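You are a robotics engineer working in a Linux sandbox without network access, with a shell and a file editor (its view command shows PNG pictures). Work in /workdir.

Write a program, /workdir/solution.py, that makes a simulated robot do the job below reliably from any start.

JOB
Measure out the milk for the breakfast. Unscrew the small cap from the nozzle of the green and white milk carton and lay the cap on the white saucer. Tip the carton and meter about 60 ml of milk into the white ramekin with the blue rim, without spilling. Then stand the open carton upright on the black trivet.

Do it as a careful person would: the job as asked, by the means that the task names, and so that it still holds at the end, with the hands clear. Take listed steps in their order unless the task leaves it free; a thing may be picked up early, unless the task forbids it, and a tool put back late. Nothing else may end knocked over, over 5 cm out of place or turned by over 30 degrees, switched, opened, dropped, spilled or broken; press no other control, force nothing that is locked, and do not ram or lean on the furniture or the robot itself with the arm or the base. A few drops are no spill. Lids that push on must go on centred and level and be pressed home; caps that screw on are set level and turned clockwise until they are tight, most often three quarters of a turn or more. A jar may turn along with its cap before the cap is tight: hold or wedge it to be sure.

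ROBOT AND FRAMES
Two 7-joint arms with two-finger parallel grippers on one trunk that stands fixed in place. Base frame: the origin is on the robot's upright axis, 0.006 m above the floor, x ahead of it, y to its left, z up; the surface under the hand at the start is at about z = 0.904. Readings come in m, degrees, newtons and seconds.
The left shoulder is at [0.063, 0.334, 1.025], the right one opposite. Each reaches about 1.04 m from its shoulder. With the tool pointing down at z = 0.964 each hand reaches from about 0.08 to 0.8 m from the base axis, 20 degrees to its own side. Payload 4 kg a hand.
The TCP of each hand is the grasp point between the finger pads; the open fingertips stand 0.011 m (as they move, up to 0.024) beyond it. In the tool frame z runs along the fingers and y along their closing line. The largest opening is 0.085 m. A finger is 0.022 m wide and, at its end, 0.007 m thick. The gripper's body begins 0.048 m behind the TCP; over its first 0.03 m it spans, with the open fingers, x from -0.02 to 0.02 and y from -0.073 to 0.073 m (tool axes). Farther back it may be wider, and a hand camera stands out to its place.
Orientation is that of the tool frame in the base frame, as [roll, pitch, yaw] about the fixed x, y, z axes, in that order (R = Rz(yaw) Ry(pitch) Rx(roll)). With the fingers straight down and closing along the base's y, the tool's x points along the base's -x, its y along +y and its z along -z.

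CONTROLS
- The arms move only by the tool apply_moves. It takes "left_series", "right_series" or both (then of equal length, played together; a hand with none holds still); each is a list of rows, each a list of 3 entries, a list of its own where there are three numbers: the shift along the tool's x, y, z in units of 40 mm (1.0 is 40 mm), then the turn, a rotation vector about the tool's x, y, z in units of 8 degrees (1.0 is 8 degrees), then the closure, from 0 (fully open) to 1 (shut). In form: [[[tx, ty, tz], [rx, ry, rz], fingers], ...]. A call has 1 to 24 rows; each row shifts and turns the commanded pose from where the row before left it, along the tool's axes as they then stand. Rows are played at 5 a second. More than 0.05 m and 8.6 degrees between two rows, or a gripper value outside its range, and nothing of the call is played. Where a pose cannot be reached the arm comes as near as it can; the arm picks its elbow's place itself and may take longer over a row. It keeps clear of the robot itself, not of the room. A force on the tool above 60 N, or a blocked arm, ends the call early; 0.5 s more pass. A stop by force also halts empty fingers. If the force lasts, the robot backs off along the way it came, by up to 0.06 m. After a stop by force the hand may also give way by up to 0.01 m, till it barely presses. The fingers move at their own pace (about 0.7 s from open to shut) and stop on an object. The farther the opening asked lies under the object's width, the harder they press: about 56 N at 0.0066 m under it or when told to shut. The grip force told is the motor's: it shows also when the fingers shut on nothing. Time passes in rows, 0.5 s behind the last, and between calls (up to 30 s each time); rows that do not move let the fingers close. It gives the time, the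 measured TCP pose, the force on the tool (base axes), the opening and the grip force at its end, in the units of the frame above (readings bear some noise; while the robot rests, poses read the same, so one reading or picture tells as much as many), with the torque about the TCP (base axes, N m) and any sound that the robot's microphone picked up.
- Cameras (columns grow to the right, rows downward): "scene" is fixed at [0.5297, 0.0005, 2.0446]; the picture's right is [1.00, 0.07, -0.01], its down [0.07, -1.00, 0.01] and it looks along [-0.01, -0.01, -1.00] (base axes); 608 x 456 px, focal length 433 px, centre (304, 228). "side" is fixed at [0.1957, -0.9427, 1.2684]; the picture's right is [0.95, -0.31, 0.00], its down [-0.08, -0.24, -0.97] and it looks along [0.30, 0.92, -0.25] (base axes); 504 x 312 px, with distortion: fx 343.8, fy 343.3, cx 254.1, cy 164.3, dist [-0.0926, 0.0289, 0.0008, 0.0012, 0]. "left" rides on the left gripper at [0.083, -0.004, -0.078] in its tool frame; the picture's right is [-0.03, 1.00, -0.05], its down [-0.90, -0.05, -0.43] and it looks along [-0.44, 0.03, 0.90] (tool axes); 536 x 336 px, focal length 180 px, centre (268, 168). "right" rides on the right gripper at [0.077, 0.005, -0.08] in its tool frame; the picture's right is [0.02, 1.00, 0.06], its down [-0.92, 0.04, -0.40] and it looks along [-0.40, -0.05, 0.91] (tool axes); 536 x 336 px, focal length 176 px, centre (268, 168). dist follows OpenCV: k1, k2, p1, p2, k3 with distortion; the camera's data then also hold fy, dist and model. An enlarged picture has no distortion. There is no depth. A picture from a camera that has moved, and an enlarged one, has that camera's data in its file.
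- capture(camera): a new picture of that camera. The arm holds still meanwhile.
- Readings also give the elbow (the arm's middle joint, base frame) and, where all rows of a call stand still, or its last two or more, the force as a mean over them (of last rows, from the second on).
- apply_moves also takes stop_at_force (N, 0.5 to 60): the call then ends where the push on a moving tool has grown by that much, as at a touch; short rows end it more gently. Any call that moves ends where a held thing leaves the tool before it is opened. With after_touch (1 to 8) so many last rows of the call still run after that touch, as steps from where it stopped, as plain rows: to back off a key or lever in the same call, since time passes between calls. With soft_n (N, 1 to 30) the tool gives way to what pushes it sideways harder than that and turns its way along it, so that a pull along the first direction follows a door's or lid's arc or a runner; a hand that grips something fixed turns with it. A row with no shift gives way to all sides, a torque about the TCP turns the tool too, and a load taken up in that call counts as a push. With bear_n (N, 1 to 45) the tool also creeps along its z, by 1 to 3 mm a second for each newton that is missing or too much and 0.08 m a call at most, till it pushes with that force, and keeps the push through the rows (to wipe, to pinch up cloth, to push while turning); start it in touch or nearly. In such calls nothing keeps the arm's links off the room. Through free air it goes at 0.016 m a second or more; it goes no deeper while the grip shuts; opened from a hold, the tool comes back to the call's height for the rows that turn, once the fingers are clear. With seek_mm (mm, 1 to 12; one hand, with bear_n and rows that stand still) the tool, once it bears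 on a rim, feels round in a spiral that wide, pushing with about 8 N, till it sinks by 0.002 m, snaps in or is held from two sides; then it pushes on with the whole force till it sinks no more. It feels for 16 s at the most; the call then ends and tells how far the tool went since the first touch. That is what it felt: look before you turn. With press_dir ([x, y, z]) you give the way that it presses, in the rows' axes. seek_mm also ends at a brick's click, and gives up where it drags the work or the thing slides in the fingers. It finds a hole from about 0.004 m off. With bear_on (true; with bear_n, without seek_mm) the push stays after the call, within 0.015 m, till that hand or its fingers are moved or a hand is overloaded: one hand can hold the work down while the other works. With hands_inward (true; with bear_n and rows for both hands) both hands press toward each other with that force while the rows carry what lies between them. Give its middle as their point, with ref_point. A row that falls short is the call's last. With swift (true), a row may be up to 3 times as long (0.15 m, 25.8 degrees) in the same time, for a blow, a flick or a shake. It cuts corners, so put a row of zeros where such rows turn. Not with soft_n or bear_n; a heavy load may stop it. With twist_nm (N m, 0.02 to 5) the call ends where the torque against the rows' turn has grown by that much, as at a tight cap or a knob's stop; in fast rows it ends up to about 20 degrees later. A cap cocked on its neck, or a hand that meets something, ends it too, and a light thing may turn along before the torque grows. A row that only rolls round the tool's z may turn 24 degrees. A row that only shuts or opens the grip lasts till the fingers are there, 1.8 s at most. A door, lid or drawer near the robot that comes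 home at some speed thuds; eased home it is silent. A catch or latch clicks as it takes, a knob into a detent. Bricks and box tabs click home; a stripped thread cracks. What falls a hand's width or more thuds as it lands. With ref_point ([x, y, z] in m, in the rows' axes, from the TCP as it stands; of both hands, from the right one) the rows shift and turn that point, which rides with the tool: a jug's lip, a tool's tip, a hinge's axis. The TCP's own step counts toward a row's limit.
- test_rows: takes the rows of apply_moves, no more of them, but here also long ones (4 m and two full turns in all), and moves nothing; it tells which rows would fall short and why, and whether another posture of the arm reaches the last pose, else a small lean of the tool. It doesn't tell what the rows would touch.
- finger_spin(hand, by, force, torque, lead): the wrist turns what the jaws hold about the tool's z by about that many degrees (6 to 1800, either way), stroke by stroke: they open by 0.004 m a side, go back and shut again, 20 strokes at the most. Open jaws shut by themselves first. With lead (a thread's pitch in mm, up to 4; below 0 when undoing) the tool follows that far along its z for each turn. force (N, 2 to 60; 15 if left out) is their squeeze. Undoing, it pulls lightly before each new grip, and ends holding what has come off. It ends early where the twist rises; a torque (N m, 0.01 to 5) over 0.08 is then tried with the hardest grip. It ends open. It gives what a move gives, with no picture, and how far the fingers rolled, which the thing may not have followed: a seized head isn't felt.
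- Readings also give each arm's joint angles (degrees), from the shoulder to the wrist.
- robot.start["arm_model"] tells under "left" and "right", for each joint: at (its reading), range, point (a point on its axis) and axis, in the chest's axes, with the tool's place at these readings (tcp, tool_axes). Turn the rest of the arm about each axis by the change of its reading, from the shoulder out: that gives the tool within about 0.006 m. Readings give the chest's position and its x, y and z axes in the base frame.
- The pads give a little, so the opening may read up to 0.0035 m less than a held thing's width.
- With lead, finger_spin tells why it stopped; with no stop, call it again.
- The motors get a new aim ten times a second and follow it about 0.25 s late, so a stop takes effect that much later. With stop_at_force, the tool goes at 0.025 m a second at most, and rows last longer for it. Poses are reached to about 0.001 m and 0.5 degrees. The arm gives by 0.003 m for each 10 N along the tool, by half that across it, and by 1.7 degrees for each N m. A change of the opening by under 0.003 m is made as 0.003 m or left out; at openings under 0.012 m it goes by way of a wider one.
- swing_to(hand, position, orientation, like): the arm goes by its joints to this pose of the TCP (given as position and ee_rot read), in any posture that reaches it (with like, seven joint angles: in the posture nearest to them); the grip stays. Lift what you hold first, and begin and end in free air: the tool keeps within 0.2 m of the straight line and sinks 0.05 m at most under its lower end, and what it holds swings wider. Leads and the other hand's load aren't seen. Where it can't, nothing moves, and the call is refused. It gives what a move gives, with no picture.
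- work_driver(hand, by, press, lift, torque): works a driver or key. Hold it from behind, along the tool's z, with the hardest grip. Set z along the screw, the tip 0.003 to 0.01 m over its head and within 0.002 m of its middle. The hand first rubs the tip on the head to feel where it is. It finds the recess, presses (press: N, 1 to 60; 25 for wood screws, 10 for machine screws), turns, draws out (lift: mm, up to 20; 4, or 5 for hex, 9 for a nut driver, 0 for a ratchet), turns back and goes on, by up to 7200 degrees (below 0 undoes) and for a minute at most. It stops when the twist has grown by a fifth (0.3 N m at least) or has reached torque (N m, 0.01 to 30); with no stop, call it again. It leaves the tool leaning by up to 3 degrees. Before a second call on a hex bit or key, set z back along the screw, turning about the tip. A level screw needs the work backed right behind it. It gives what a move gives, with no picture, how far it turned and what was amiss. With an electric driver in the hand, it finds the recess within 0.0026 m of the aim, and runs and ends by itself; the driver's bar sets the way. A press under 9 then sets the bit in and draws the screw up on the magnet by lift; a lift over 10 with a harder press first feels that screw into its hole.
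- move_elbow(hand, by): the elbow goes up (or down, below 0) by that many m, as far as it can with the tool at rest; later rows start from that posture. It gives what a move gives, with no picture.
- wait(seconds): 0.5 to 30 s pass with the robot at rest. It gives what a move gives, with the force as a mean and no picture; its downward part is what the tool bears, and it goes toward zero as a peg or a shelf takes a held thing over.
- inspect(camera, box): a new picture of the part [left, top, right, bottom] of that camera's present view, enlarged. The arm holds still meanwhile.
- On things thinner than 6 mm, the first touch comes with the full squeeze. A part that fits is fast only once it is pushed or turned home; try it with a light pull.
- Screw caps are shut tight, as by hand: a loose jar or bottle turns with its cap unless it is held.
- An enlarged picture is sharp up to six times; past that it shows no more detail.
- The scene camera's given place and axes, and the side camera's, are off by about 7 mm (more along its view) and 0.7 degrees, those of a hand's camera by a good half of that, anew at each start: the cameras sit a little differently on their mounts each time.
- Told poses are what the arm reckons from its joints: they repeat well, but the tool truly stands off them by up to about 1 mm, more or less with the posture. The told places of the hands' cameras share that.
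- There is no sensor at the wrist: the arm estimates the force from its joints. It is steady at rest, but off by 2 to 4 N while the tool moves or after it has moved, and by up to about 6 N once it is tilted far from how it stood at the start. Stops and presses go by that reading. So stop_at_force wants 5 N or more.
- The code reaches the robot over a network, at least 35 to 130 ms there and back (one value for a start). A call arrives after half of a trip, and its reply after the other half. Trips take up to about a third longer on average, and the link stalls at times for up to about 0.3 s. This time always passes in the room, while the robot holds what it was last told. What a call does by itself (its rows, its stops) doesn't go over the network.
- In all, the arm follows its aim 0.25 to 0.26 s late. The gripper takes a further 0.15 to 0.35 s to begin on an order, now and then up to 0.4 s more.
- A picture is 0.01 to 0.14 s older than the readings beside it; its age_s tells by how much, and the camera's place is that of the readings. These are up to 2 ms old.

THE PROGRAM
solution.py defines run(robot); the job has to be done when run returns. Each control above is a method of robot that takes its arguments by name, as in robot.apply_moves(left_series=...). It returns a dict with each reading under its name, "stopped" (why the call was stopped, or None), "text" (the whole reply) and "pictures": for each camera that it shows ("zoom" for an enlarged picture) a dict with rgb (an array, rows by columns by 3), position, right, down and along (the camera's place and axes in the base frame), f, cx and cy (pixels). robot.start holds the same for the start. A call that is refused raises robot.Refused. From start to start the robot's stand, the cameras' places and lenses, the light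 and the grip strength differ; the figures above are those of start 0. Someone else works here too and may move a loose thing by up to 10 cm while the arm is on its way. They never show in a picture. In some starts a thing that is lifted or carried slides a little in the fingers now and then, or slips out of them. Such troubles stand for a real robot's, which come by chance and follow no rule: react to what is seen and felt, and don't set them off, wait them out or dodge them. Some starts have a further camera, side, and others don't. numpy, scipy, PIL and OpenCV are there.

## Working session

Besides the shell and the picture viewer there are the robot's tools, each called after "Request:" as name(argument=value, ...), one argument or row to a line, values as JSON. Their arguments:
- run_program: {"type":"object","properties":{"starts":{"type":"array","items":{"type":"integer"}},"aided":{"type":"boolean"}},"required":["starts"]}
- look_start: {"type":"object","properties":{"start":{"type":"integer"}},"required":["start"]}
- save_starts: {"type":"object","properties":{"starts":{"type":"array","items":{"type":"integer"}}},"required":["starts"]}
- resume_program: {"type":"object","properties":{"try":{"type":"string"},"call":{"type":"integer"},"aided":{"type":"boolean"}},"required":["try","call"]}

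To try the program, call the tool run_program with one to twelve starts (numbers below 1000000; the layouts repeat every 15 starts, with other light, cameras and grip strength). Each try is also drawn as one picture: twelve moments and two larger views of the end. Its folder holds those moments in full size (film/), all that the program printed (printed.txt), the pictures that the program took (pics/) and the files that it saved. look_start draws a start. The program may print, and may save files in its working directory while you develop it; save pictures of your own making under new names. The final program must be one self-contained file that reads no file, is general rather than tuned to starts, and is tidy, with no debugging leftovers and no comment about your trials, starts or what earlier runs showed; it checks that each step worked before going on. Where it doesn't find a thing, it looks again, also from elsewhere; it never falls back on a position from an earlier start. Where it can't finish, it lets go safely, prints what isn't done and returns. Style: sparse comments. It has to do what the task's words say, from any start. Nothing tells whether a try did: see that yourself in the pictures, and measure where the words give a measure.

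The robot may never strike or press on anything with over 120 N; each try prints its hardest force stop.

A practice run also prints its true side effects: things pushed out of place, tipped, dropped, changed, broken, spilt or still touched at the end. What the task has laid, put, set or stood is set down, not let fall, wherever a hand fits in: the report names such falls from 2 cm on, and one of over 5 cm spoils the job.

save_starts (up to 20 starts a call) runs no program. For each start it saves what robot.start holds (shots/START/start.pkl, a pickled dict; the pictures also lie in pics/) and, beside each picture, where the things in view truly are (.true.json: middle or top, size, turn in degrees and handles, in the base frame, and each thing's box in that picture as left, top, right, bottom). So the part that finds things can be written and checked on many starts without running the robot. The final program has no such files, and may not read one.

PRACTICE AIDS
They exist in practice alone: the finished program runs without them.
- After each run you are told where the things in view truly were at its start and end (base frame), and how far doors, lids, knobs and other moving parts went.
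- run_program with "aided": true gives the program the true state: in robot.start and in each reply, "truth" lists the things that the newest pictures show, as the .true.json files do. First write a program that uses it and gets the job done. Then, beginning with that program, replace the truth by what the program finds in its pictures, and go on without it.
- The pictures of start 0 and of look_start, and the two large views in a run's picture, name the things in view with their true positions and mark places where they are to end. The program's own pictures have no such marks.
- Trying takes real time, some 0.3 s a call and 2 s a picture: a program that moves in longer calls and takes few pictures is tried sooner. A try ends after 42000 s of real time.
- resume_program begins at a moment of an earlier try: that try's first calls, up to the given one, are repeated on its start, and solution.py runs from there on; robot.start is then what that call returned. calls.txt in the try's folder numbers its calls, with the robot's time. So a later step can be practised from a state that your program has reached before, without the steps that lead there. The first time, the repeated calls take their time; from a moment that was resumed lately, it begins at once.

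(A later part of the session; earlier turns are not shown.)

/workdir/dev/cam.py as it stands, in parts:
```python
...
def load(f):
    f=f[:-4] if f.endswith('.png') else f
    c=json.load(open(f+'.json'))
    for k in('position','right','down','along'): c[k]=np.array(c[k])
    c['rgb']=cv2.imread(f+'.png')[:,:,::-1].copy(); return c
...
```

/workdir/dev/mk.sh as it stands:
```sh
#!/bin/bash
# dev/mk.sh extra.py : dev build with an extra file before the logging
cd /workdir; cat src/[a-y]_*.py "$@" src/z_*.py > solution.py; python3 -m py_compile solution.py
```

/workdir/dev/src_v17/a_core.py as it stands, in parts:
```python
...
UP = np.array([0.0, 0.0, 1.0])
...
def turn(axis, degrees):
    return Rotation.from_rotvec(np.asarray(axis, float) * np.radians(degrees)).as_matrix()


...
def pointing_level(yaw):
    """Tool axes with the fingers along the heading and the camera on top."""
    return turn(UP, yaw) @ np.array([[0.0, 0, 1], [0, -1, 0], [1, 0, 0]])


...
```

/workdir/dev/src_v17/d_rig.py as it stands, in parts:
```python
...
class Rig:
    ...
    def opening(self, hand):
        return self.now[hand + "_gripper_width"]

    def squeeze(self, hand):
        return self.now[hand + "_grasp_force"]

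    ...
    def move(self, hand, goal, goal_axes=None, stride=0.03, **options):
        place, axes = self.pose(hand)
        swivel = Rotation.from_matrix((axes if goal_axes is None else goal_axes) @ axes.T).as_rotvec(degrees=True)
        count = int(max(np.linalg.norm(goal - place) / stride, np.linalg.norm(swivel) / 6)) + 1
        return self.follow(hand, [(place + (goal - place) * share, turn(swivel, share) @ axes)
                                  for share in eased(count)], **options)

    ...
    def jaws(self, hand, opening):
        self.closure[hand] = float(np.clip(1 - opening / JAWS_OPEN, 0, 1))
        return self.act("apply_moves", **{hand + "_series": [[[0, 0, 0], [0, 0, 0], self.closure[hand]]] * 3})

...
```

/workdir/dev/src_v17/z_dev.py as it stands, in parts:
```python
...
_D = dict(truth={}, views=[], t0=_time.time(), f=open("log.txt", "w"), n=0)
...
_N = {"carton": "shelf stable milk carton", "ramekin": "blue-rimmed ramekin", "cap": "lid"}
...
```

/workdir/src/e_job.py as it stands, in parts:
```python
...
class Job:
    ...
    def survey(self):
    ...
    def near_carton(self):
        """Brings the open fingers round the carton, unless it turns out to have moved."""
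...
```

View /workdir/dev/o.png

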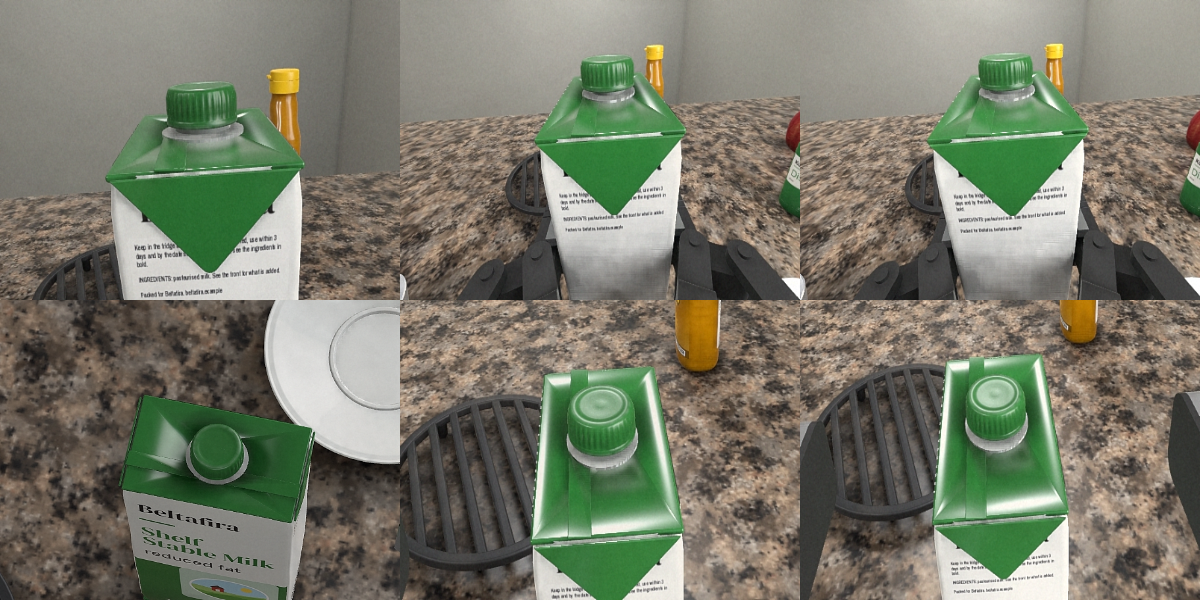

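```bash
cd /workdir && grep -E '^#.* l t' runs/017_start36/log.txt | sed -E 's/^(#[0-9]+ [a-z_]+) .* w ([0-9.]+) ([0-9.]+) .*/\1 \2 \3/' | sed -n '8,200p' | awk 'NR<12 || NR%5==0' | tr '\n' ';'; echo; grep -E '^hold|confirm carton' runs/017_start36/log.txt | awk 'NR<9 || NR%6==0 || NR>36' | cut -c1-90; for r in 010_start6 011_start6; do echo $r; grep -E ' l t.* w 0.0[56]' runs/$r/log.txt | head -5 | cut -c1-110; done; python3 - <<'EOF'
import numpy as np,glob
np.set_printoptions(suppress=True,precision=4,linewidth=200)
for f in sorted(glob.glob('/workdir/runs/016_*/res.npy')):
    R=np.load(f); print(f,len(R))
    for m in (0,1):
        r=R[R[:,4]==m]; bad=(r[:,11]+r[:,12])>0
        print(' mode',m,'bad',bad.sum(),'x of bad',np.sort(r[bad,0]*1000).round(),'w',np.percentile(r[~bad,9]*1000,[0,10,50,90,100]),'F',np.percentile(r[~bad,10],[0,10,30,50,70,90,100]))
EOF
```

```text
#37 close_on_carton 0.0653 0.1;#38 close_on_carton 0.0624 0.0;#39 close_on_carton 0.0595 3.2;#40 close_on_carton 0.0571 11.7;#41 close_on_carton 0.0548 19.3;#70 carry 0.0548 19.1;#72 carry 0.0548 19.4;#74 carry 0.0548 19.2;#76 carry 0.0548 19.6;#78 carry 0.0548 19.3;#81 tip 0.0548 19.9;#92 tip 0.0548 19.3;#107 tip 0.0548 19.5;#122 tip 0.0548 19.8;#134 tip 0.0548 19.3;#143 meter 0.0548 19.5;#154 carry 0.0548 19.5;#162 let_go 0.0852 0.0;
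confirm carton scene [ 0.536  -0.1673  1.0859  5.001 ] q 0.70 seen 1.00 
confirm carton left [ 0.5333 -0.1672  1.0881  4.889 ] q 0.86 seen 1.00 
confirm carton left [ 0.5343 -0.1672  1.0865  4.5904] q 0.92 seen 1.00 
confirm carton left [ 0.5336 -0.1668  1.0867  4.7584] q 0.74 seen 1.00 
hold [0.0227 0.0003 0.052  0.5867] q 0.77 
hold [0.0233 0.0003 0.0521 0.265 ] q 0.79 
hold [0.0227 0.0003 0.0522 0.2938] q 0.77 
hold [ 0.0241 -0.0002  0.0521 -0.1312] q 0.74 
hold [ 0.0232  0.0002  0.0519 -0.0467] q 0.78 
hold [0.0271 0.0003 0.0516 0.0086] q 0.72 
hold [ 0.0234  0.0001  0.0516 -0.4446] q 0.78 
hold [0.0287 0.0003 0.0517 0.    ] q 0.68 
hold [ 0.0265  0.0006  0.052  -0.171 ] q 0.74 
confirm carton scene [  0.7073  -0.0535   1.105  -38.3772] q 0.92 seen 1.00 
confirm carton left [  0.709   -0.054    1.1028 -38.9121] q 0.78 seen 1.00 
010_start6
#31 close_on_carton l t30.2 (1s) [ 0.5166 -0.1695  1.0248] F [-0.7, 1.0, 1.6] w 0.0663 0.1 [ 62  56 -20  87 -6
#32 close_on_carton l t32.2 (3s) [ 0.5161 -0.1691  1.0245] F [-0.9, 1.3, 1.1] w 0.0619 0.1 [ 62  56 -20  88 -6
#33 close_on_carton l t33.4 (2s) [ 0.516  -0.1692  1.0246] F [-1.3, 1.2, 1.4] w 0.0567 5.9 [ 62  56 -20  88 -6
#34 close_on_carton l t35.0 (3s) [ 0.5159 -0.1692  1.0246] F [-1.1, 1.3, 1.8] w 0.0556 26.4 [ 62  56 -20  88 -
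#62 lift_carton l t91.1 (5s) [ 0.516  -0.1694  1.083 ] F [-1.9, 3.1, -2.1] w 0.0556 24.6 [ 62  50 -20  87 -71 
011_start6
#35 close_on_carton l t36.6 (2s) [ 0.5173 -0.1674  1.0244] F [-1.8, 0.5, 1.7] w 0.0663 0.0 [ 63  57 -20  85 -7
#36 close_on_carton l t38.2 (3s) [ 0.5172 -0.1675  1.0244] F [-1.5, -0.1, 2.0] w 0.0601 2.9 [ 63  57 -20  85 -
#37 close_on_carton l t40.3 (5s) [ 0.5171 -0.1676  1.0244] F [-1.9, 0.6, 1.5] w 0.0585 19.2 [ 63  57 -20  85 -
#65 carry l t95.7 (4s) [ 0.516  -0.167   1.0833] F [-2.1, 0.9, -2.1] w 0.0585 18.8 [ 62  50 -21  84 -74 -93  5
#67 carry l t97.8 (4s) [ 0.5335 -0.0905  1.0838] F [-3.1, 0.5, -3.3] w 0.0585 19.0 [ 58  47 -20  92 -77 -94  4
/workdir/runs/016_start25/res.npy 130
 mode 0 bad 2 x of bad [ 7. 16.] w [58.9  58.96 59.2  60.8  62.3 ] F [ 0.    0.    0.    0.1   0.48 13.12 26.3 ]
 mode 1 bad 1 x of bad [9.] w [58.9  58.99 59.2  60.5  61.1 ] F [ 0.    0.    0.    0.1   0.52  8.9  20.1 ]
/workdir/runs/016_start4/res.npy 130
 mode 0 bad 8 x of bad [11. 12. 18. 18. 19. 19. 22. 22.] w [58.4  60.   60.   61.76 64.  ] F [ 1.6   1.8   2.28  2.6   2.92 13.24 21.5 ]
 mode 1 bad 2 x of bad [ 8. 12.] w [58.4  60.   60.   61.92 63.6 ] F [ 1.6   2.02  2.46  2.9   6.22 13.4  22.  ]
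/workdir/runs/016_start6/res.npy 130
 mode 0 bad 0 x of bad [] w [58.8 58.8 59.5 60.1 61.9] F [ 0.    0.    0.02  0.1   0.8   8.14 18.4 ]
 mode 1 bad 2 x of bad [ 7. 12.] w [58.8 58.8 59.5 60.3 61.6] F [ 0.    0.    0.1   0.1   0.58  9.56 21.1 ]
```

```bash
cd /workdir && python3 - <<'EOF'
import numpy as np,glob,cv2
rows=[]
for f in sorted(glob.glob('/workdir/runs/016_*/res.npy')):
    R=np.load(f); im=np.full((640,500,3),255,np.uint8)
    for k,r in enumerate(R):
        u=int((r[0]-0.001)/0.034*480); v=int((r[2]-0.027)/0.06*620); bad=r[11]+r[12]>0
        cv2.putText(im,'%.0f/%.0f'%(r[9]*1000,r[10]),(u,v),0,0.36,(0,0,255) if bad else (200,0,0) if r[10]>6 else (90,90,90),1,cv2.LINE_AA)
    for x in (10,20,30): cv2.putText(im,'x%d'%x,(int((x-1)/34*480),10),0,.4,(0,140,0))
    for z in range(30,90,10): cv2.putText(im,'z%d'%z,(0,int((z-27)/60*620)),0,.4,(0,140,0))
    im[:,-1]=0; rows.append(im)
    print(f,'bad idx',np.flatnonzero(R[:,11]+R[:,12]>0),'crack',np.flatnonzero(R[:,12]>0), 'F by time',[np.median(x).round(1) for x in np.array_split(R[:,10],13)])
cv2.imwrite('dev/o.png',np.hstack(rows))
EOF
python3 -c "import mujoco" ; grep -h -i -E 'crack|sound|heard' runs/01[5-8]*/log.txt | cut -c1-260 | head
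```

```text
/workdir/runs/016_start25/res.npy bad idx [ 20  84 107] crack [] F by time [np.float64(4.8), np.float64(4.5), np.float64(0.0), np.float64(0.0), np.float64(0.1), np.float64(0.0), np.float64(0.0), np.float64(0.0), np.float64(0.0), np.float64(0.2), np.float64(0.0), np.float64(0.1), np.float64(0.2)]
/workdir/runs/016_start4/res.npy bad idx [  0  36  38  55  60  82  87  88  90 106] crack [] F by time [np.float64(2.3), np.float64(2.4), np.float64(2.5), np.float64(2.8), np.float64(7.6), np.float64(4.0), np.float64(2.6), np.float64(2.4), np.float64(3.6), np.float64(3.6), np.float64(2.6), np.float64(2.7), np.float64(3.4)]
/workdir/runs/016_start6/res.npy bad idx [15 17] crack [] F by time [np.float64(4.4), np.float64(2.4), np.float64(0.1), np.float64(0.1), np.float64(0.0), np.float64(0.0), np.float64(0.1), np.float64(0.2), np.float64(0.1), np.float64(0.1), np.float64(0.1), np.float64(0.1), np.float64(0.2)]
#54 j l t71.8 (2s) [ 0.5596 -0.1443  1.0235] F [0.0, 1.4, 1.3] w 0.0528 33.6 [ 57  55 -19  91 -64 -90  38] heard: crack
#44 j l t49.6 (2s) [ 0.5191 -0.2875  1.0177] F [1.3, 1.1, -5.0] w 0.0651 0.1 [ 66  63 -20  70 -63 -86  51] heard: crack stopped in row 3 (left hand): the held thing left the tool; the commanded pose is now the measured one
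#57 lay_cap r t92.8 (3s) [ 0.5354 -0.2501  1.1471] F [-1.1, 1.1, -0.5] w 0.042 0.0 [   7   24   -4   57    2   99 -116] heard: thud
```

View /workdir/dev/o.png

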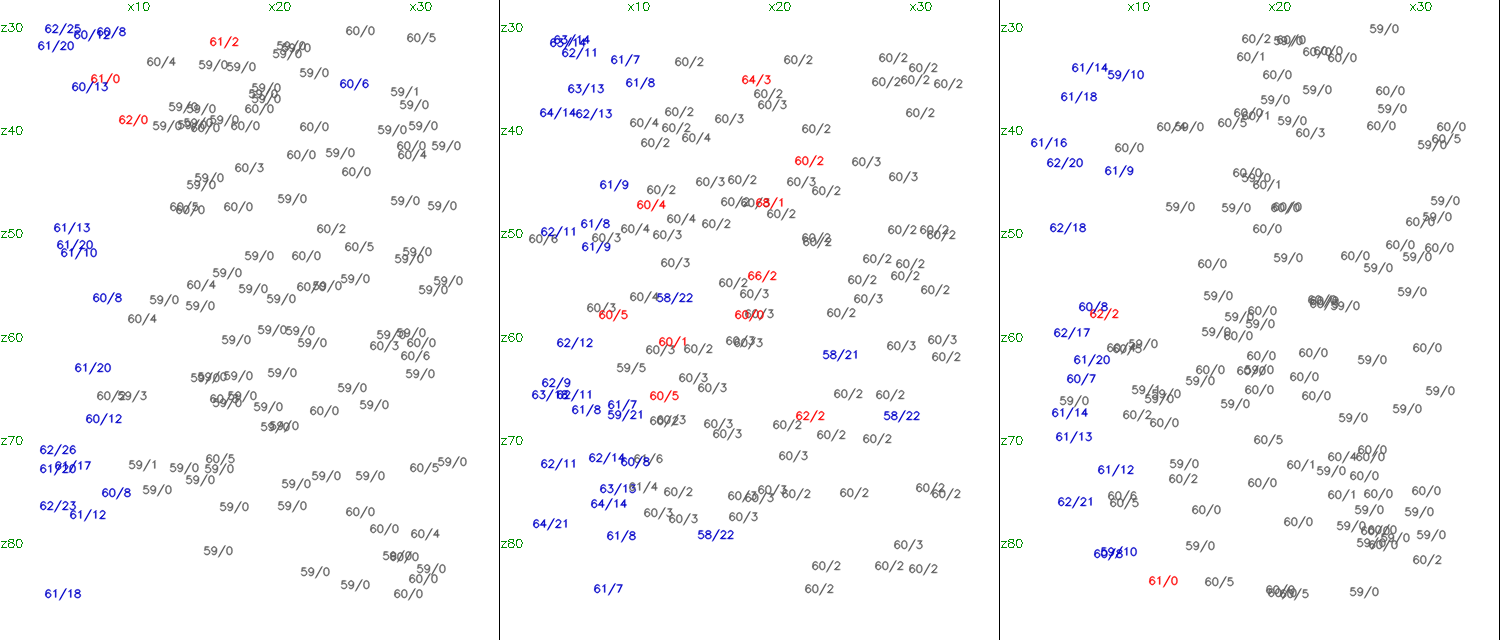

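```bash
cd /workdir && cat > dev/x_crush.py <<'EOF'

def run(robot):
    warnings.simplefilter("ignore")
    job = Job(robot); rig = job.rig; job.survey(); job.near_carton(); out = []; rng = np.random.default_rng()
    for final in np.repeat(np.arange(0.060, 0.0549, -0.00025), 4):
        t = _D["truth"][_N["carton"]]; x, y, z, a = rng.uniform(0.015, 0.021), rng.uniform(-.0015, .0015), rng.uniform(0.055, 0.063), rng.uniform(-1, 1)
        flange = np.r_[t["centre"][:2], t["foot_top_z"][0] + 0.1773]
        rig.move("left", flange - turn(UP, t["yaw"] + a) @ (x, y, z), pointing_level(t["yaw"] + a), stride=0.02)
        res = []
        for o in (final + 0.0064, final + 0.0032, final, final):
            rig.jaws("left", o); res += [rig.opening("left"), rig.squeeze("left"), bool(rig.now["stopped"]), "crack" in rig.now["text"]]
        out.append([x, y, z, a, final, *res]); rig.jaws("left", 0.072)
    np.save("res.npy", np.array(out, float))
EOF
dev/mk.sh dev/x_crush.py; cat > dev/t29.py <<'EOF'
import numpy as np,glob,sys
for f in sorted(glob.glob('/workdir/runs/%03d_*/res.npy'%int(sys.argv[1]))):
    R=np.load(f); print(f.split('/')[3]); o=[]
    for c in np.unique(R[:,4])[::-1]:
        r=R[R[:,4]==c]; o.append('%.2f w%.1f '%(c*1000,np.median(r[:,17])*1000)+','.join('%.0f%s%s'%(x[18],'!'*int(x[7::4].sum()+2*x[8::4].sum()>0),'<%.0f'%x[14] if abs(x[14]-x[18])>3 else '') for x in r))
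    print(' | '.join(o))
EOF
```

```text
(no output)
```

Request:
run_program(
  starts=[21,36,35,30,4,17],
  aided=true,
)

```text
start 21: the program ran to its end; ended at 716 s after 540 calls; force stops 0; side effects: the hand isn't clear of milk; picture: runs/019_start21/film.png
truly, at the start (base frame, m): shelf stable milk carton middle [0.536, -0.166, 1.002], turned 5.0 degrees; blue-rimmed ramekin middle [0.586, 0.25, 0.94], turned 42.0 degrees; trivet middle [0.716, -0.057, 0.917], turned 23.0 degrees; lid middle [0.536, -0.166, 1.094], turned 5.0 degrees; sifter lid middle [0.33, 0.226, 0.958], turned -18.0 degrees; breakfast bowl middle [0.36, -0.006, 0.942], turned 5.0 degrees; spoon middle [0.388, -0.136, 0.917], turned 23.0 degrees; cinnamon shaker middle [0.33, 0.226, 0.932], turned -18.0 degrees; quarter-cup measure middle [0.477, 0.077, 0.92], turned 149.0 degrees; half-cup measure middle [0.462, 0.199, 0.925], turned -139.0 degrees; small plastic cup middle [0.542, 0.149, 0.927], turned -37.0 degrees; eggshell middle [0.37, 0.308, 0.922], turned -38.0 degrees; saucer middle [0.481, -0.327, 0.918], turned 10.0 degrees; glass measuring jug middle [0.284, 0.401, 0.956], turned -16.0 degrees; eggshell middle [0.503, 0.354, 0.93], turned 3.0 degrees; dish soap pump middle [0.658, -0.414, 1.067], slid to -0.0 (shut 0.0, open 0.013)
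truly, at the end (base frame, m): shelf stable milk carton middle [0.539, -0.17, 1.002], turned 1.0 degrees; blue-rimmed ramekin middle [0.586, 0.25, 0.94], turned 42.0 degrees; trivet middle [0.716, -0.057, 0.917], turned 23.0 degrees; lid middle [0.539, -0.17, 1.094], turned 1.0 degrees; spoon middle [0.388, -0.136, 0.917], turned 23.0 degrees; saucer middle [0.481, -0.327, 0.918], turned 10.0 degrees; breakfast bowl middle [0.36, -0.006, 0.942], turned 5.0 degrees; quarter-cup measure middle [0.477, 0.077, 0.92], turned 149.0 degrees; dish soap pump middle [0.658, -0.414, 1.067], slid to -0.0 (shut 0.0, open 0.013); dish soap middle [0.651, -0.421, 0.977], turned -135.0 degrees; small plastic cup middle [0.542, 0.149, 0.927], turned -37.0 degrees; cane syrup bottle middle [0.887, -0.242, 0.988], turned -179.0 degrees; cane syrup bottle flip lid middle [0.887, -0.242, 1.071], turned to -0.0 degrees (shut 0.0, open 150.0); half-cup measure middle [0.462, 0.199, 0.925], turned -139.0 degrees; sifter lid middle [0.33, 0.226, 0.958], turned -18.0 degrees
truly, parts that move: dish soap pump slides from 0 (shut) to 13 (open) mm: -0 at the start, -0 to -0 on the way, -0 at the end; cane syrup bottle flip lid turns from 0 (shut) to 150 (open) degrees: -0 at the start, -0 to -0 on the way, -0 at the end
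real 748 s, 28 pictures

start 36: the program ran to its end; ended at 688 s after 539 calls; force stops 0; side effects: milk broken; the hand isn't clear of milk; picture: runs/019_start36/film.png
truly, at the start (base frame, m): shelf stable milk carton middle [0.535, -0.166, 1.002], turned 5.0 degrees; blue-rimmed ramekin middle [0.586, 0.25, 0.94], turned 42.0 degrees; trivet middle [0.716, -0.057, 0.917], turned 23.0 degrees; lid middle [0.535, -0.166, 1.094], turned 5.0 degrees; sifter lid middle [0.33, 0.226, 0.958], turned -18.0 degrees; cinnamon shaker middle [0.33, 0.226, 0.932], turned -18.0 degrees; breakfast bowl middle [0.36, -0.007, 0.942], turned 5.0 degrees; half-cup measure middle [0.462, 0.199, 0.925], turned -139.0 degrees; quarter-cup measure middle [0.477, 0.076, 0.92], turned 149.0 degrees; small plastic cup middle [0.542, 0.149, 0.927], turned -37.0 degrees; eggshell middle [0.37, 0.308, 0.922], turned -38.0 degrees; spoon middle [0.388, -0.136, 0.917], turned 23.0 degrees; glass measuring jug middle [0.284, 0.401, 0.956], turned -16.0 degrees; saucer middle [0.481, -0.327, 0.918], turned 10.0 degrees; eggshell middle [0.503, 0.353, 0.93], turned 3.0 degrees; dish soap pump middle [0.658, -0.414, 1.067], slid to -0.0 (shut 0.0, open 0.013)
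truly, at the end (base frame, m): shelf stable milk carton middle [0.539, -0.166, 1.002], turned 3.0 degrees; blue-rimmed ramekin middle [0.586, 0.25, 0.94], turned 42.0 degrees; trivet middle [0.716, -0.057, 0.917], turned 23.0 degrees; lid middle [0.539, -0.166, 1.094], turned 3.0 degrees; spoon middle [0.388, -0.136, 0.917], turned 23.0 degrees; saucer middle [0.481, -0.327, 0.918], turned 10.0 degrees; breakfast bowl middle [0.36, -0.007, 0.942], turned 5.0 degrees; quarter-cup measure middle [0.477, 0.076, 0.92], turned 149.0 degrees; dish soap pump middle [0.658, -0.414, 1.067], slid to -0.0 (shut 0.0, open 0.013); dish soap middle [0.651, -0.421, 0.977], turned -135.0 degrees; small plastic cup middle [0.542, 0.149, 0.927], turned -37.0 degrees; cane syrup bottle flip lid middle [0.887, -0.242, 1.071], turned to -0.0 degrees (shut 0.0, open 150.0); cane syrup bottle middle [0.887, -0.243, 0.988], turned -179.0 degrees; half-cup measure middle [0.462, 0.199, 0.925], turned -139.0 degrees; sifter lid middle [0.33, 0.226, 0.958], turned -18.0 degrees; cinnamon shaker middle [0.33, 0.226, 0.932], turned -18.0 degrees
truly, parts that move: dish soap pump slides from 0 (shut) to 13 (open) mm: -0 at the start, -0 to -0 on the way, -0 at the end; cane syrup bottle flip lid turns from 0 (shut) to 150 (open) degrees: -0 at the start, -0 to -0 on the way, -0 at the end
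real 724 s, 27 pictures

start 35: the program ran to its end; ended at 741 s after 545 calls; force stops 0; side effects: milk broken; the hand isn't clear of milk; picture: runs/019_start35/film.png
truly, at the start (base frame, m): shelf stable milk carton middle [0.569, -0.214, 1.002], turned -1.0 degrees; blue-rimmed ramekin middle [0.667, 0.188, 0.94], turned 29.0 degrees; trivet middle [0.753, -0.11, 0.917], turned -12.0 degrees; lid middle [0.569, -0.214, 1.094], turned -1.0 degrees; breakfast bowl middle [0.412, -0.036, 0.942], turned -1.0 degrees; sifter lid middle [0.373, 0.218, 0.958], turned 35.0 degrees; spoon middle [0.41, -0.205, 0.917], turned 44.0 degrees; cinnamon shaker middle [0.373, 0.218, 0.932], turned 35.0 degrees; quarter-cup measure middle [0.537, 0.034, 0.92], turned 143.0 degrees; half-cup measure middle [0.536, 0.157, 0.925], turned -145.0 degrees; eggshell middle [0.468, 0.258, 0.921], turned 18.0 degrees; small plastic cup middle [0.607, 0.078, 0.927], turned -13.0 degrees; saucer middle [0.493, -0.407, 0.918], turned -3.0 degrees; glass measuring jug middle [0.379, 0.362, 0.956], turned 44.0 degrees; eggshell middle [0.545, 0.309, 0.931], turned -3.0 degrees
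truly, at the end (base frame, m): shelf stable milk carton middle [0.579, -0.233, 1.002], turned -5.0 degrees; blue-rimmed ramekin middle [0.667, 0.188, 0.94], turned 29.0 degrees; trivet middle [0.753, -0.11, 0.917], turned -12.0 degrees; lid middle [0.579, -0.233, 1.094], turned -5.0 degrees; spoon middle [0.41, -0.205, 0.917], turned 44.0 degrees; saucer middle [0.493, -0.407, 0.918], turned -3.0 degrees; breakfast bowl middle [0.412, -0.036, 0.942], turned -1.0 degrees; quarter-cup measure middle [0.537, 0.034, 0.92], turned 143.0 degrees; cane syrup bottle flip lid middle [0.583, -0.594, 1.072], turned to -0.0 degrees (shut 0.0, open 150.0); cane syrup bottle middle [0.582, -0.594, 0.988], turned 130.0 degrees; small plastic cup middle [0.607, 0.078, 0.927], turned -13.0 degrees; bag of trail mix middle [0.872, -0.338, 1.003], turned 84.0 degrees; apple middle [0.704, -0.592, 0.94], turned -22.0 degrees; half-cup measure middle [0.536, 0.157, 0.925], turned -145.0 degrees
truly, parts that move: cane syrup bottle flip lid turns from 0 (shut) to 150 (open) degrees: -0 at the start, -0 to -0 on the way, -0 at the end; dish soap pump slides from 0 (shut) to 13 (open) mm: -0 at the start, -0 to -0 on the way, -0 at the end
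real 803 s, 33 pictures

start 30: the program ran to its end; ended at 712 s after 547 calls; force stops 0; side effects: the hand isn't clear of milk; picture: runs/019_start30/film.png
truly, at the start (base frame, m): shelf stable milk carton middle [0.583, -0.146, 0.998], turned 4.0 degrees; blue-rimmed ramekin middle [0.658, 0.253, 0.935], turned 33.0 degrees; trivet middle [0.517, -0.341, 0.912], turned -15.0 degrees; sifter lid middle [0.394, 0.217, 0.953], turned 18.0 degrees; lid middle [0.583, -0.146, 1.09], turned 4.0 degrees; breakfast bowl middle [0.41, 0.016, 0.937], turned 4.0 degrees; cinnamon shaker middle [0.394, 0.217, 0.927], turned 18.0 degrees; quarter-cup measure middle [0.527, 0.098, 0.915], turned 148.0 degrees; half-cup measure middle [0.514, 0.221, 0.92], turned -139.0 degrees; spoon middle [0.432, -0.107, 0.912], turned 25.0 degrees; eggshell middle [0.468, 0.294, 0.917], turned 7.0 degrees; small plastic cup middle [0.607, 0.154, 0.922], turned 43.0 degrees; glass measuring jug middle [0.349, 0.41, 0.951], turned 18.0 degrees; eggshell middle [0.526, 0.368, 0.926], turned -31.0 degrees
truly, at the end (base frame, m): shelf stable milk carton middle [0.588, -0.144, 0.998], turned 3.0 degrees; blue-rimmed ramekin middle [0.658, 0.253, 0.935], turned 33.0 degrees; trivet middle [0.517, -0.341, 0.912], turned -15.0 degrees; lid middle [0.588, -0.144, 1.09], turned 3.0 degrees; spoon middle [0.432, -0.107, 0.912], turned 25.0 degrees; breakfast bowl middle [0.41, 0.016, 0.937], turned 4.0 degrees; quarter-cup measure middle [0.527, 0.098, 0.915], turned 148.0 degrees; saucer middle [0.789, -0.017, 0.914], turned 14.0 degrees; small plastic cup middle [0.607, 0.154, 0.922], turned 43.0 degrees; bag of trail mix middle [0.775, -0.417, 0.999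], turned 33.0 degrees; half-cup measure middle [0.514, 0.221, 0.92], turned -139.0 degrees; sifter lid middle [0.394, 0.217, 0.953], turned 18.0 degrees; cinnamon shaker middle [0.394, 0.217, 0.927], turned 18.0 degrees
real 786 s, 35 pictures

start 4: the program ran to its end; ended at 738 s after 540 calls; force stops 0; side effects: the hand isn't clear of milk; picture: runs/019_start4/film.png
truly, at the start (base frame, m): shelf stable milk carton middle [0.557, -0.172, 1.007], turned 5.0 degrees; blue-rimmed ramekin middle [0.624, 0.228, 0.944], turned 39.0 degrees; trivet middle [0.492, -0.363, 0.921], turned 13.0 degrees; lid middle [0.557, -0.172, 1.099], turned 5.0 degrees; quarter-cup measure middle [0.496, 0.071, 0.924], turned 149.0 degrees; breakfast bowl middle [0.38, -0.014, 0.946], turned 5.0 degrees; sifter lid middle [0.348, 0.207, 0.963], turned 37.0 degrees; spoon middle [0.416, -0.159, 0.921], turned 45.0 degrees; small plastic cup middle [0.587, 0.139, 0.931], turned -37.0 degrees; half-cup measure middle [0.48, 0.193, 0.929], turned -138.0 degrees; cinnamon shaker middle [0.348, 0.207, 0.936], turned 37.0 degrees; eggshell middle [0.489, 0.31, 0.926], turned 12.0 degrees; glass measuring jug middle [0.348, 0.333, 0.96], turned 9.0 degrees; saucer middle [0.732, -0.042, 0.923], turned 3.0 degrees; eggshell middle [0.471, 0.345, 0.935], turned 5.0 degrees
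truly, at the end (base frame, m): shelf stable milk carton middle [0.576, -0.158, 1.007], turned 8.0 degrees; blue-rimmed ramekin middle [0.624, 0.228, 0.944], turned 39.0 degrees; trivet middle [0.492, -0.363, 0.921], turned 13.0 degrees; lid middle [0.576, -0.158, 1.099], turned 8.0 degrees; spoon middle [0.416, -0.159, 0.921], turned 45.0 degrees; saucer middle [0.732, -0.042, 0.923], turned 3.0 degrees; quarter-cup measure middle [0.496, 0.071, 0.924], turned 149.0 degrees; breakfast bowl middle [0.38, -0.014, 0.946], turned 5.0 degrees; small plastic cup middle [0.587, 0.139, 0.931], turned -37.0 degrees; cane syrup bottle middle [0.905, -0.228, 1.001], turned -154.0 degrees; cane syrup bottle flip lid middle [0.905, -0.228, 1.095], turned to -0.0 degrees (shut 0.0, open 150.0); half-cup measure middle [0.48, 0.193, 0.929], turned -138.0 degrees; sifter lid middle [0.348, 0.207, 0.963], turned 37.0 degrees; cinnamon shaker middle [0.348, 0.207, 0.936], turned 37.0 degrees
truly, parts that move: cane syrup bottle flip lid turns from 0 (shut) to 150 (open) degrees: -0 at the start, -0 to -0 on the way, -0 at the end
real 843 s, 28 pictures

start 17: the program ran to its end; ended at 699 s after 545 calls; force stops 0; side effects: milk broken; the hand isn't clear of milk; picture: runs/019_start17/film.png
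truly, at the start (base frame, m): shelf stable milk carton middle [0.528, -0.227, 1.004], turned -5.0 degrees; blue-rimmed ramekin middle [0.658, 0.186, 0.941], turned 10.0 degrees; trivet middle [0.469, -0.401, 0.919], turned 5.0 degrees; lid middle [0.528, -0.227, 1.096], turned -5.0 degrees; sifter lid middle [0.342, 0.127, 0.96], turned 29.0 degrees; quarter-cup measure middle [0.51, 0.022, 0.922], turned 140.0 degrees; breakfast bowl middle [0.381, -0.041, 0.944], turned -5.0 degrees; small plastic cup middle [0.566, 0.067, 0.928], turned -17.0 degrees; spoon middle [0.385, -0.174, 0.918], turned 23.0 degrees; half-cup measure middle [0.515, 0.145, 0.926], turned -148.0 degrees; cinnamon shaker middle [0.342, 0.127, 0.933], turned 29.0 degrees; eggshell middle [0.498, 0.236, 0.923], turned -35.0 degrees; eggshell middle [0.533, 0.296, 0.931], turned -6.0 degrees; glass measuring jug middle [0.355, 0.363, 0.957], turned 61.0 degrees; saucer middle [0.736, -0.158, 0.92], turned 0.0 degrees
truly, at the end (base frame, m): shelf stable milk carton middle [0.534, -0.23, 1.004], turned 0.0 degrees; blue-rimmed ramekin middle [0.658, 0.186, 0.941], turned 10.0 degrees; trivet middle [0.469, -0.401, 0.919], turned 5.0 degrees; lid middle [0.534, -0.23, 1.096], turned 0.0 degrees; spoon middle [0.385, -0.174, 0.918], turned 23.0 degrees; breakfast bowl middle [0.381, -0.041, 0.944], turned -5.0 degrees; saucer middle [0.736, -0.158, 0.92], turned 0.0 degrees; quarter-cup measure middle [0.51, 0.022, 0.922], turned 140.0 degrees; small plastic cup middle [0.566, 0.067, 0.928], turned -17.0 degrees; half-cup measure middle [0.515, 0.145, 0.926], turned -148.0 degrees; apple middle [0.624, -0.649, 0.941], turned 42.0 degrees; sifter lid middle [0.342, 0.127, 0.96], turned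 29.0 degrees; cinnamon shaker middle [0.342, 0.127, 0.933], turned 29.0 degrees
real 746 s, 33 pictures
```

```bash
cd /workdir && python3 dev/t29.py 19
```

```text
019_start17
60.00 w60.7 1,1,1,0 | 59.75 w60.5 3,1,0,1 | 59.50 w60.1 4,2,4,2 | 59.25 w59.8 5,2,4,3 | 59.00 w59.8 4,6,3,5 | 58.75 w59.5 7,6,7,7 | 58.50 w59.5 7,7,6,7 | 58.25 w59.2 5!,7,9,6 | 58.00 w59.0 6,7,7,8 | 57.75 w59.2 6,8,7,0!<42 | 57.50 w57.0 0,0,0,1 | 57.25 w57.7 0,1,0,0 | 57.00 w57.7 0,1,0,1 | 56.75 w56.7 0,0,0,0 | 56.50 w56.7 1,0,0,0 | 56.25 w56.7 0,0,0,1 | 56.00 w56.0 1,0,0,0 | 55.75 w56.3 0,1,0,0 | 55.50 w55.8 2,2,1,0 | 55.25 w55.6 4,1,1,1 | 55.00 w55.6 3,1,0,4
019_start21
60.00 w60.5 1,1,0,1 | 59.75 w60.3 2,2,2,0 | 59.50 w60.1 4,2,1,4 | 59.25 w59.8 2,4,4,5 | 59.00 w59.8 3,7,3,6 | 58.75 w59.6 7,8,9,13 | 58.50 w58.9 6,8,0!<37,0 | 58.25 w58.1 0,0,0,0 | 58.00 w58.1 0,0,0,0 | 57.75 w58.1 0,0,0,0 | 57.50 w58.1 0,0,0,0 | 57.25 w58.1 0,0,0,0 | 57.00 w57.3 0,0,0,0 | 56.75 w57.3 0,0,0,0 | 56.50 w57.3 0,0,0,0 | 56.25 w56.2 0,1,0,0 | 56.00 w56.2 1,0,1,1 | 55.75 w56.2 0,0,0,0 | 55.50 w55.5 1,1,0,0 | 55.25 w55.5 0,0,0,0 | 55.00 w55.5 3,2,1,1
019_start30
60.00 w60.6 0,1,1,0 | 59.75 w60.5 1,1,2,0 | 59.50 w60.5 2,3,2,2 | 59.25 w60.2 3,3,2,3 | 59.00 w60.5 2,2,3,2 | 58.75 w60.0 2,3,3,2 | 58.50 w60.2 3,3,3,3 | 58.25 w60.0 5,5,5,5 | 58.00 w60.0 5,5,5,5 | 57.75 w60.0 5,5,5,6 | 57.50 w60.0 6,6,5,5 | 57.25 w60.0 7,6,6,7 | 57.00 w59.5 7,8,8,8 | 56.75 w59.5 8,9,8,9 | 56.50 w59.5 10,9,8,9 | 56.25 w59.5 9,9,8,9 | 56.00 w59.5 9,9,9,9 | 55.75 w59.5 12,12,12,12 | 55.50 w59.5 12,11,11,11 | 55.25 w59.5 12,12,12,12 | 55.00 w59.5 14,11,12,12
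019_start35
60.00 w60.4 0,0,0,0 | 59.75 w60.4 0,0,0,0 | 59.50 w60.2 4,2,0,5 | 59.25 w60.0 2,5,2,6 | 59.00 w60.0 8,7,4,5 | 58.75 w59.7 7,8,8,8 | 58.50 w59.7 9,8,8,9 | 58.25 w59.2 10!,12,1!<41,1 | 58.00 w58.6 0,5,2,1 | 57.75 w58.5 5,2,5,2 | 57.50 w58.5 6,7,4,5 | 57.25 w58.0 7,7,7,4 | 57.00 w58.0 19,7,8,8 | 56.75 w58.0 8,9,8,8 | 56.50 w57.1 0!<63,2,1,5 | 56.25 w57.0 3,6,2,6 | 56.00 w56.8 8,8,3,6 | 55.75 w56.8 7,8,8,7 | 55.50 w56.8 8,8,8,8 | 55.25 w55.9 8!<58,8,8,9 | 55.00 w55.9 7,9,8,8
019_start36
60.00 w60.4 1,0,1,0 | 59.75 w60.2 2,1,2,0 | 59.50 w60.0 4,2,2,4 | 59.25 w60.0 2,4,3,3 | 59.00 w59.5 4,12,3,6 | 58.75 w59.1 6,12,7,13 | 58.50 w59.2 6,7,13,7 | 58.25 w59.2 7,7,8,8 | 58.00 w59.0 12,10,9,0!<44 | 57.75 w57.6 0,0,0,0 | 57.50 w57.6 0,0,0,0 | 57.25 w57.6 0,0,0,0 | 57.00 w57.6 0,0,0,0 | 56.75 w56.9 0,0,0,0 | 56.50 w56.9 0,1,0,0 | 56.25 w56.9 0,0,0,1 | 56.00 w55.9 0,0,0,0 | 55.75 w55.9 0,0,1,0 | 55.50 w55.9 0,0,0,0 | 55.25 w55.2 1,0,0,0 | 55.00 w55.4 0,1,0,1
019_start4
60.00 w60.4 1,0,0,0 | 59.75 w60.4 2,0,0,1 | 59.50 w60.2 1,0,2,0 | 59.25 w60.0 1,2,3,0 | 59.00 w60.0 2!,2!,2,2 | 58.75 w60.0 3!<0,3!<0,2!,3 | 58.50 w59.6 5,5,3!,4 | 58.25 w59.6 6,6,6,5 | 58.00 w59.6 6,6,6,6 | 57.75 w59.6 7,8,6,7 | 57.50 w59.6 7,8,6,6 | 57.25 w59.4 10,7,9,7 | 57.00 w59.2 9,9,9,9 | 56.75 w59.2 8,10,8,10 | 56.50 w59.2 12,10,12,11 | 56.25 w59.2 11,11,11,11 | 56.00 w59.2 12,12,12,12 | 55.75 w59.2 12,12,12,12 | 55.50 w58.8 14,13,13,14 | 55.25 w58.8 13,13,14,13 | 55.00 w58.8 14,15,15,16
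```

```bash
cd /workdir && python3 - <<'EOF'
import numpy as np,glob
for f in sorted(glob.glob('/workdir/runs/019_*/res.npy')):
    R=np.load(f)
    for k,r in enumerate(R):
        if r[7::4].sum()+r[8::4].sum()>0 or (r[18]>11 and r[4]>0.0569): print(f.split('/')[3],k,(r[:3]*1000).round(1),r[3].round(1),'cmd %.2f'%(r[4]*1000),*['%.1f:%.1f%s'%(r[j]*1000,r[j+1],'!'*int(r[j+2])+'C'*int(r[j+3])) for j in (5,9,13,17)])
EOF
grep -B3 -A1 'stopped' runs/019_start36/log.txt | cut -c1-190; sed -n '60,72p' runs/019_start36/log.txt | cut -c1-120;  grep -B2 -A1 'stopped' runs/019_start4/log.txt | head -14| cut -c1-190
```

```text
019_start17 28 [15.6  1.3 58.7] 0.9 cmd 58.25 64.4:0.7 61.6:1.0 61.2:2.3! 59.2:4.6
019_start17 39 [15.4 -1.1 60.2] 0.3 cmd 57.75 64.0:0.0 61.2:0.9 54.2:42.2C 58.4:0.0!
019_start21 23 [20.2  0.2 58.9] -0.5 cmd 58.75 65.1:0.0 62.5:0.6 58.8:12.8 58.8:12.7
019_start21 26 [16.6  0.7 59.4] 0.2 cmd 58.50 65.1:0.1 62.2:0.6 52.9:37.2 58.1:0.1!
019_start35 28 [20.5 -0.1 57.7] 0.4 cmd 58.25 64.8:0.0 61.5:0.1 59.7:11.8! 59.7:10.5
019_start35 29 [16.2  0.8 61.7] -0.5 cmd 58.25 65.3:0.0 61.2:0.1 59.7:10.7 59.7:11.5
019_start35 30 [19.5 -1.4 60.3] -0.4 cmd 58.25 64.8:0.0 61.5:0.1 58.5:41.3 58.8:1.1!
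019_start35 48 [20.  -1.  60.9] -0.1 cmd 57.00 63.2:0.0 60.4:0.0 58.5:19.5 58.5:19.4
019_start35 56 [20.4  1.2 61.8] -0.8 cmd 56.50 62.7:0.0 60.0:0.1 54.7:62.6 66.5:0.2!
019_start35 76 [20.5  0.5 55.9] 0.1 cmd 55.25 61.5:0.1 58.8:0.1 54.7:58.5 56.4:7.5!C
019_start36 17 [19.9  1.5 57.4] 0.9 cmd 59.00 65.5:0.2 62.8:0.1 58.8:12.3 58.8:12.2
019_start36 21 [20.3 -0.6 55.1] -0.0 cmd 58.75 65.3:0.1 62.4:0.1 58.8:12.8 58.8:12.4
019_start36 23 [15.5  0.9 62.9] 0.2 cmd 58.75 65.3:0.0 62.4:0.0 58.3:13.9 58.3:13.1
019_start36 26 [19.2 -0.7 59.3] 0.0 cmd 58.50 65.3:0.1 61.9:0.0 58.8:12.6 58.8:13.1
019_start36 32 [18.5 -1.1 61.8] -0.8 cmd 58.00 65.3:0.0 61.2:0.6 58.8:11.2 58.8:11.5
019_start36 35 [15.9 -1.1 56.7] -0.5 cmd 58.00 64.8:0.0 60.7:0.4 55.2:44.4 58.8:0.2!C
019_start4 16 [16.9  1.3 56.3] -0.8 cmd 59.00 65.2:0.1 62.4:0.1 60.0:1.2! 60.0:1.9
019_start4 17 [19.6 -1.  56. ] -0.8 cmd 59.00 65.2:0.0 62.0:0.2 60.0:1.8! 60.0:2.1
019_start4 20 [17.  -0.3 55.6] 0.9 cmd 58.75 65.2:0.0 62.0:0.0 64.0:0.0 60.0:3.1!
019_start4 21 [16.7 -1.  58.4] -0.1 cmd 58.75 66.0:0.1 62.0:0.1 62.0:0.1 60.0:3.2!
019_start4 22 [16.9  1.3 62.1] -0.3 cmd 58.75 64.8:0.0 62.0:0.4 68.4:0.1 60.0:2.3!
019_start4 26 [18.6  1.1 56. ] -0.0 cmd 58.50 65.6:0.1 61.6:0.4 60.0:2.3! 60.0:3.4
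#247 run l t317.0 (1s) [ 0.5234 -0.1663  1.0285] F [-1.3, 4.5, -0.4] w 0.0648 0.0 [ 62  56 -20  87 -69 -94  42]
#248 run l t318.2 (1s) [ 0.5232 -0.1666  1.0286] F [-1.8, 3.4, -0.4] w 0.0607 0.4 [ 62  56 -20  87 -69 -94  42]
#249 run l t319.4 (2s) [ 0.5225 -0.166   1.029 ] F [-0.1, 3.6, -1.5] w 0.0552 44.4 [ 62  56 -20  86 -70 -95  42]
#250 run l t320.1 (1s) [ 0.5229 -0.1657  1.0289] F [-1.4, 3.2, -0.8] w 0.0588 0.2 [ 62  56 -20  87 -69 -94  42] heard: crack stopped in row 2 (left hand): the held thing left the tool; the c
#251 run l t321.7 (1s) [ 0.5228 -0.1657  1.0288] F [-1.3, 3.3, -0.9] w 0.0727 0.0 [ 62  56 -20  87 -69 -94  42]
#73 run l t93.5 (1s) [ 0.5207 -0.1655  1.0272] F [-0.5, 4.1, -1.7] w 0.066 0.0 [ 62  57 -21  86 -70 -95  42]
#74 run l t94.7 (1s) [ 0.5205 -0.1658  1.0272] F [-0.8, 2.7, -0.7] w 0.0631 0.7 [ 62  57 -21  86 -70 -95  42]
#75 run l t96.4 (3s) [ 0.5202 -0.166   1.0273] F [-0.2, 2.7, -0.8] w 0.0604 2.1 [ 62  57 -21  86 -70 -95  42]
#76 run l t97.5 (2s) [ 0.5202 -0.166   1.0273] F [-0.2, 2.7, -0.7] w 0.0604 2.2 [ 62  57 -21  86 -70 -95  42]
#77 run l t99.1 (2s) [ 0.5202 -0.166   1.0273] F [0.1, 3.6, -1.0] w 0.0725 0.0 [ 62  57 -21  86 -70 -95  42]
#78 run l t100.1 (1s) [ 0.5165 -0.1673  1.0255] F [-0.2, 4.3, -0.8] w 0.0725 0.0 [ 62  57 -21  85 -70 -96  42]
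#79 run l t101.7 (1s) [ 0.5165 -0.1672  1.0254] F [-0.1, 4.3, -0.9] w 0.0665 0.1 [ 62  57 -21  85 -70 -96  42]
#80 run l t102.8 (1s) [ 0.5165 -0.1672  1.0254] F [-0.2, 4.3, -0.8] w 0.0631 0.1 [ 62  57 -21  85 -70 -96  42]
#81 run l t104.0 (1s) [ 0.5164 -0.1675  1.0255] F [-0.3, 3.6, -0.8] w 0.0604 0.3 [ 62  57 -21  85 -70 -96  42]
#82 run l t105.2 (2s) [ 0.5164 -0.1674  1.0255] F [-0.4, 3.4, -0.8] w 0.0604 0.2 [ 62  57 -21  85 -70 -96  42]
#83 run l t106.8 (2s) [ 0.5164 -0.1674  1.0255] F [-0.2, 3.8, -0.7] w 0.0725 0.1 [ 62  57 -21  85 -70 -96  42]
#84 run l t107.7 (1s) [ 0.5168 -0.1661  1.0299] F [-0.7, 3.7, -0.4] w 0.0725 0.0 [ 62  56 -21  87 -70 -95  42]
#85 run l t109.3 (1s) [ 0.5167 -0.1661  1.03  ] F [-0.8, 3.5, -0.4] w 0.0665 0.1 [ 62  56 -21  87 -70 -95  42]
#134 run l t175.7 (2s) [ 0.5426 -0.1678  1.0338] F [1.6, -1.0, -1.8] w 0.0652 0.1 [ 61  57 -19  81 -70 -94  45]
#135 run l t176.9 (1s) [ 0.5426 -0.1678  1.0338] F [1.6, -1.0, -1.8] w 0.0624 0.1 [ 61  57 -19  81 -70 -94  45]
#136 run l t178.9 (3s) [ 0.5424 -0.1678  1.034 ] F [1.9, -1.2, -1.6] w 0.06 1.2 [ 61  57 -19  81 -70 -94  45] stopped in row 3 (left hand): the held thing left the tool; the commanded pose i
#137 run l t180.2 (2s) [ 0.5424 -0.1678  1.034 ] F [1.7, -1.1, -1.7] w 0.06 1.9 [ 61  57 -19  81 -70 -94  45]
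--
#140 run l t184.4 (2s) [ 0.5396 -0.167   1.0342] F [2.7, -0.7, -2.5] w 0.0652 0.0 [ 61  57 -19  82 -70 -94  45]
#141 run l t185.6 (2s) [ 0.5395 -0.1671  1.0342] F [2.8, -1.0, -2.3] w 0.062 0.2 [ 61  57 -19  82 -70 -94  45]
#142 run l t187.6 (3s) [ 0.5394 -0.1674  1.0343] F [2.9, -1.2, -1.7] w 0.06 1.8 [ 61  57 -19  82 -70 -94  45] stopped in row 3 (left hand): the held thing left the tool; the commanded pose i
#143 run l t188.8 (2s) [ 0.5394 -0.1675  1.0343] F [3.0, -1.1, -1.8] w 0.06 2.1 [ 61  57 -19  82 -70 -94  45]
--
#159 run l t210.1 (1s) [ 0.543  -0.1696  1.0346] F [2.9, -0.4, 0.4] w 0.062 0.0 [ 62  58 -19  79 -72 -94  46]
#160 run l t212.0 (3s) [ 0.5427 -0.1697  1.0346] F [2.9, -0.3, 0.6] w 0.064 0.0 [ 62  58 -19  79 -72 -94  46]
#161 run l t212.6 (1s) [ 0.5428 -0.1697  1.0346] F [2.9, -0.3, 0.5] w 0.06 3.1 [ 62  58 -19  79 -72 -94  46] stopped in row 1 (left hand): the held thing left the tool; the commanded pose is
#162 run l t214.2 (2s) [ 0.5427 -0.1697  1.0346] F [2.8, -0.3, 0.6] w 0.072 0.0 [ 62  58 -19  79 -72 -94  46]
```

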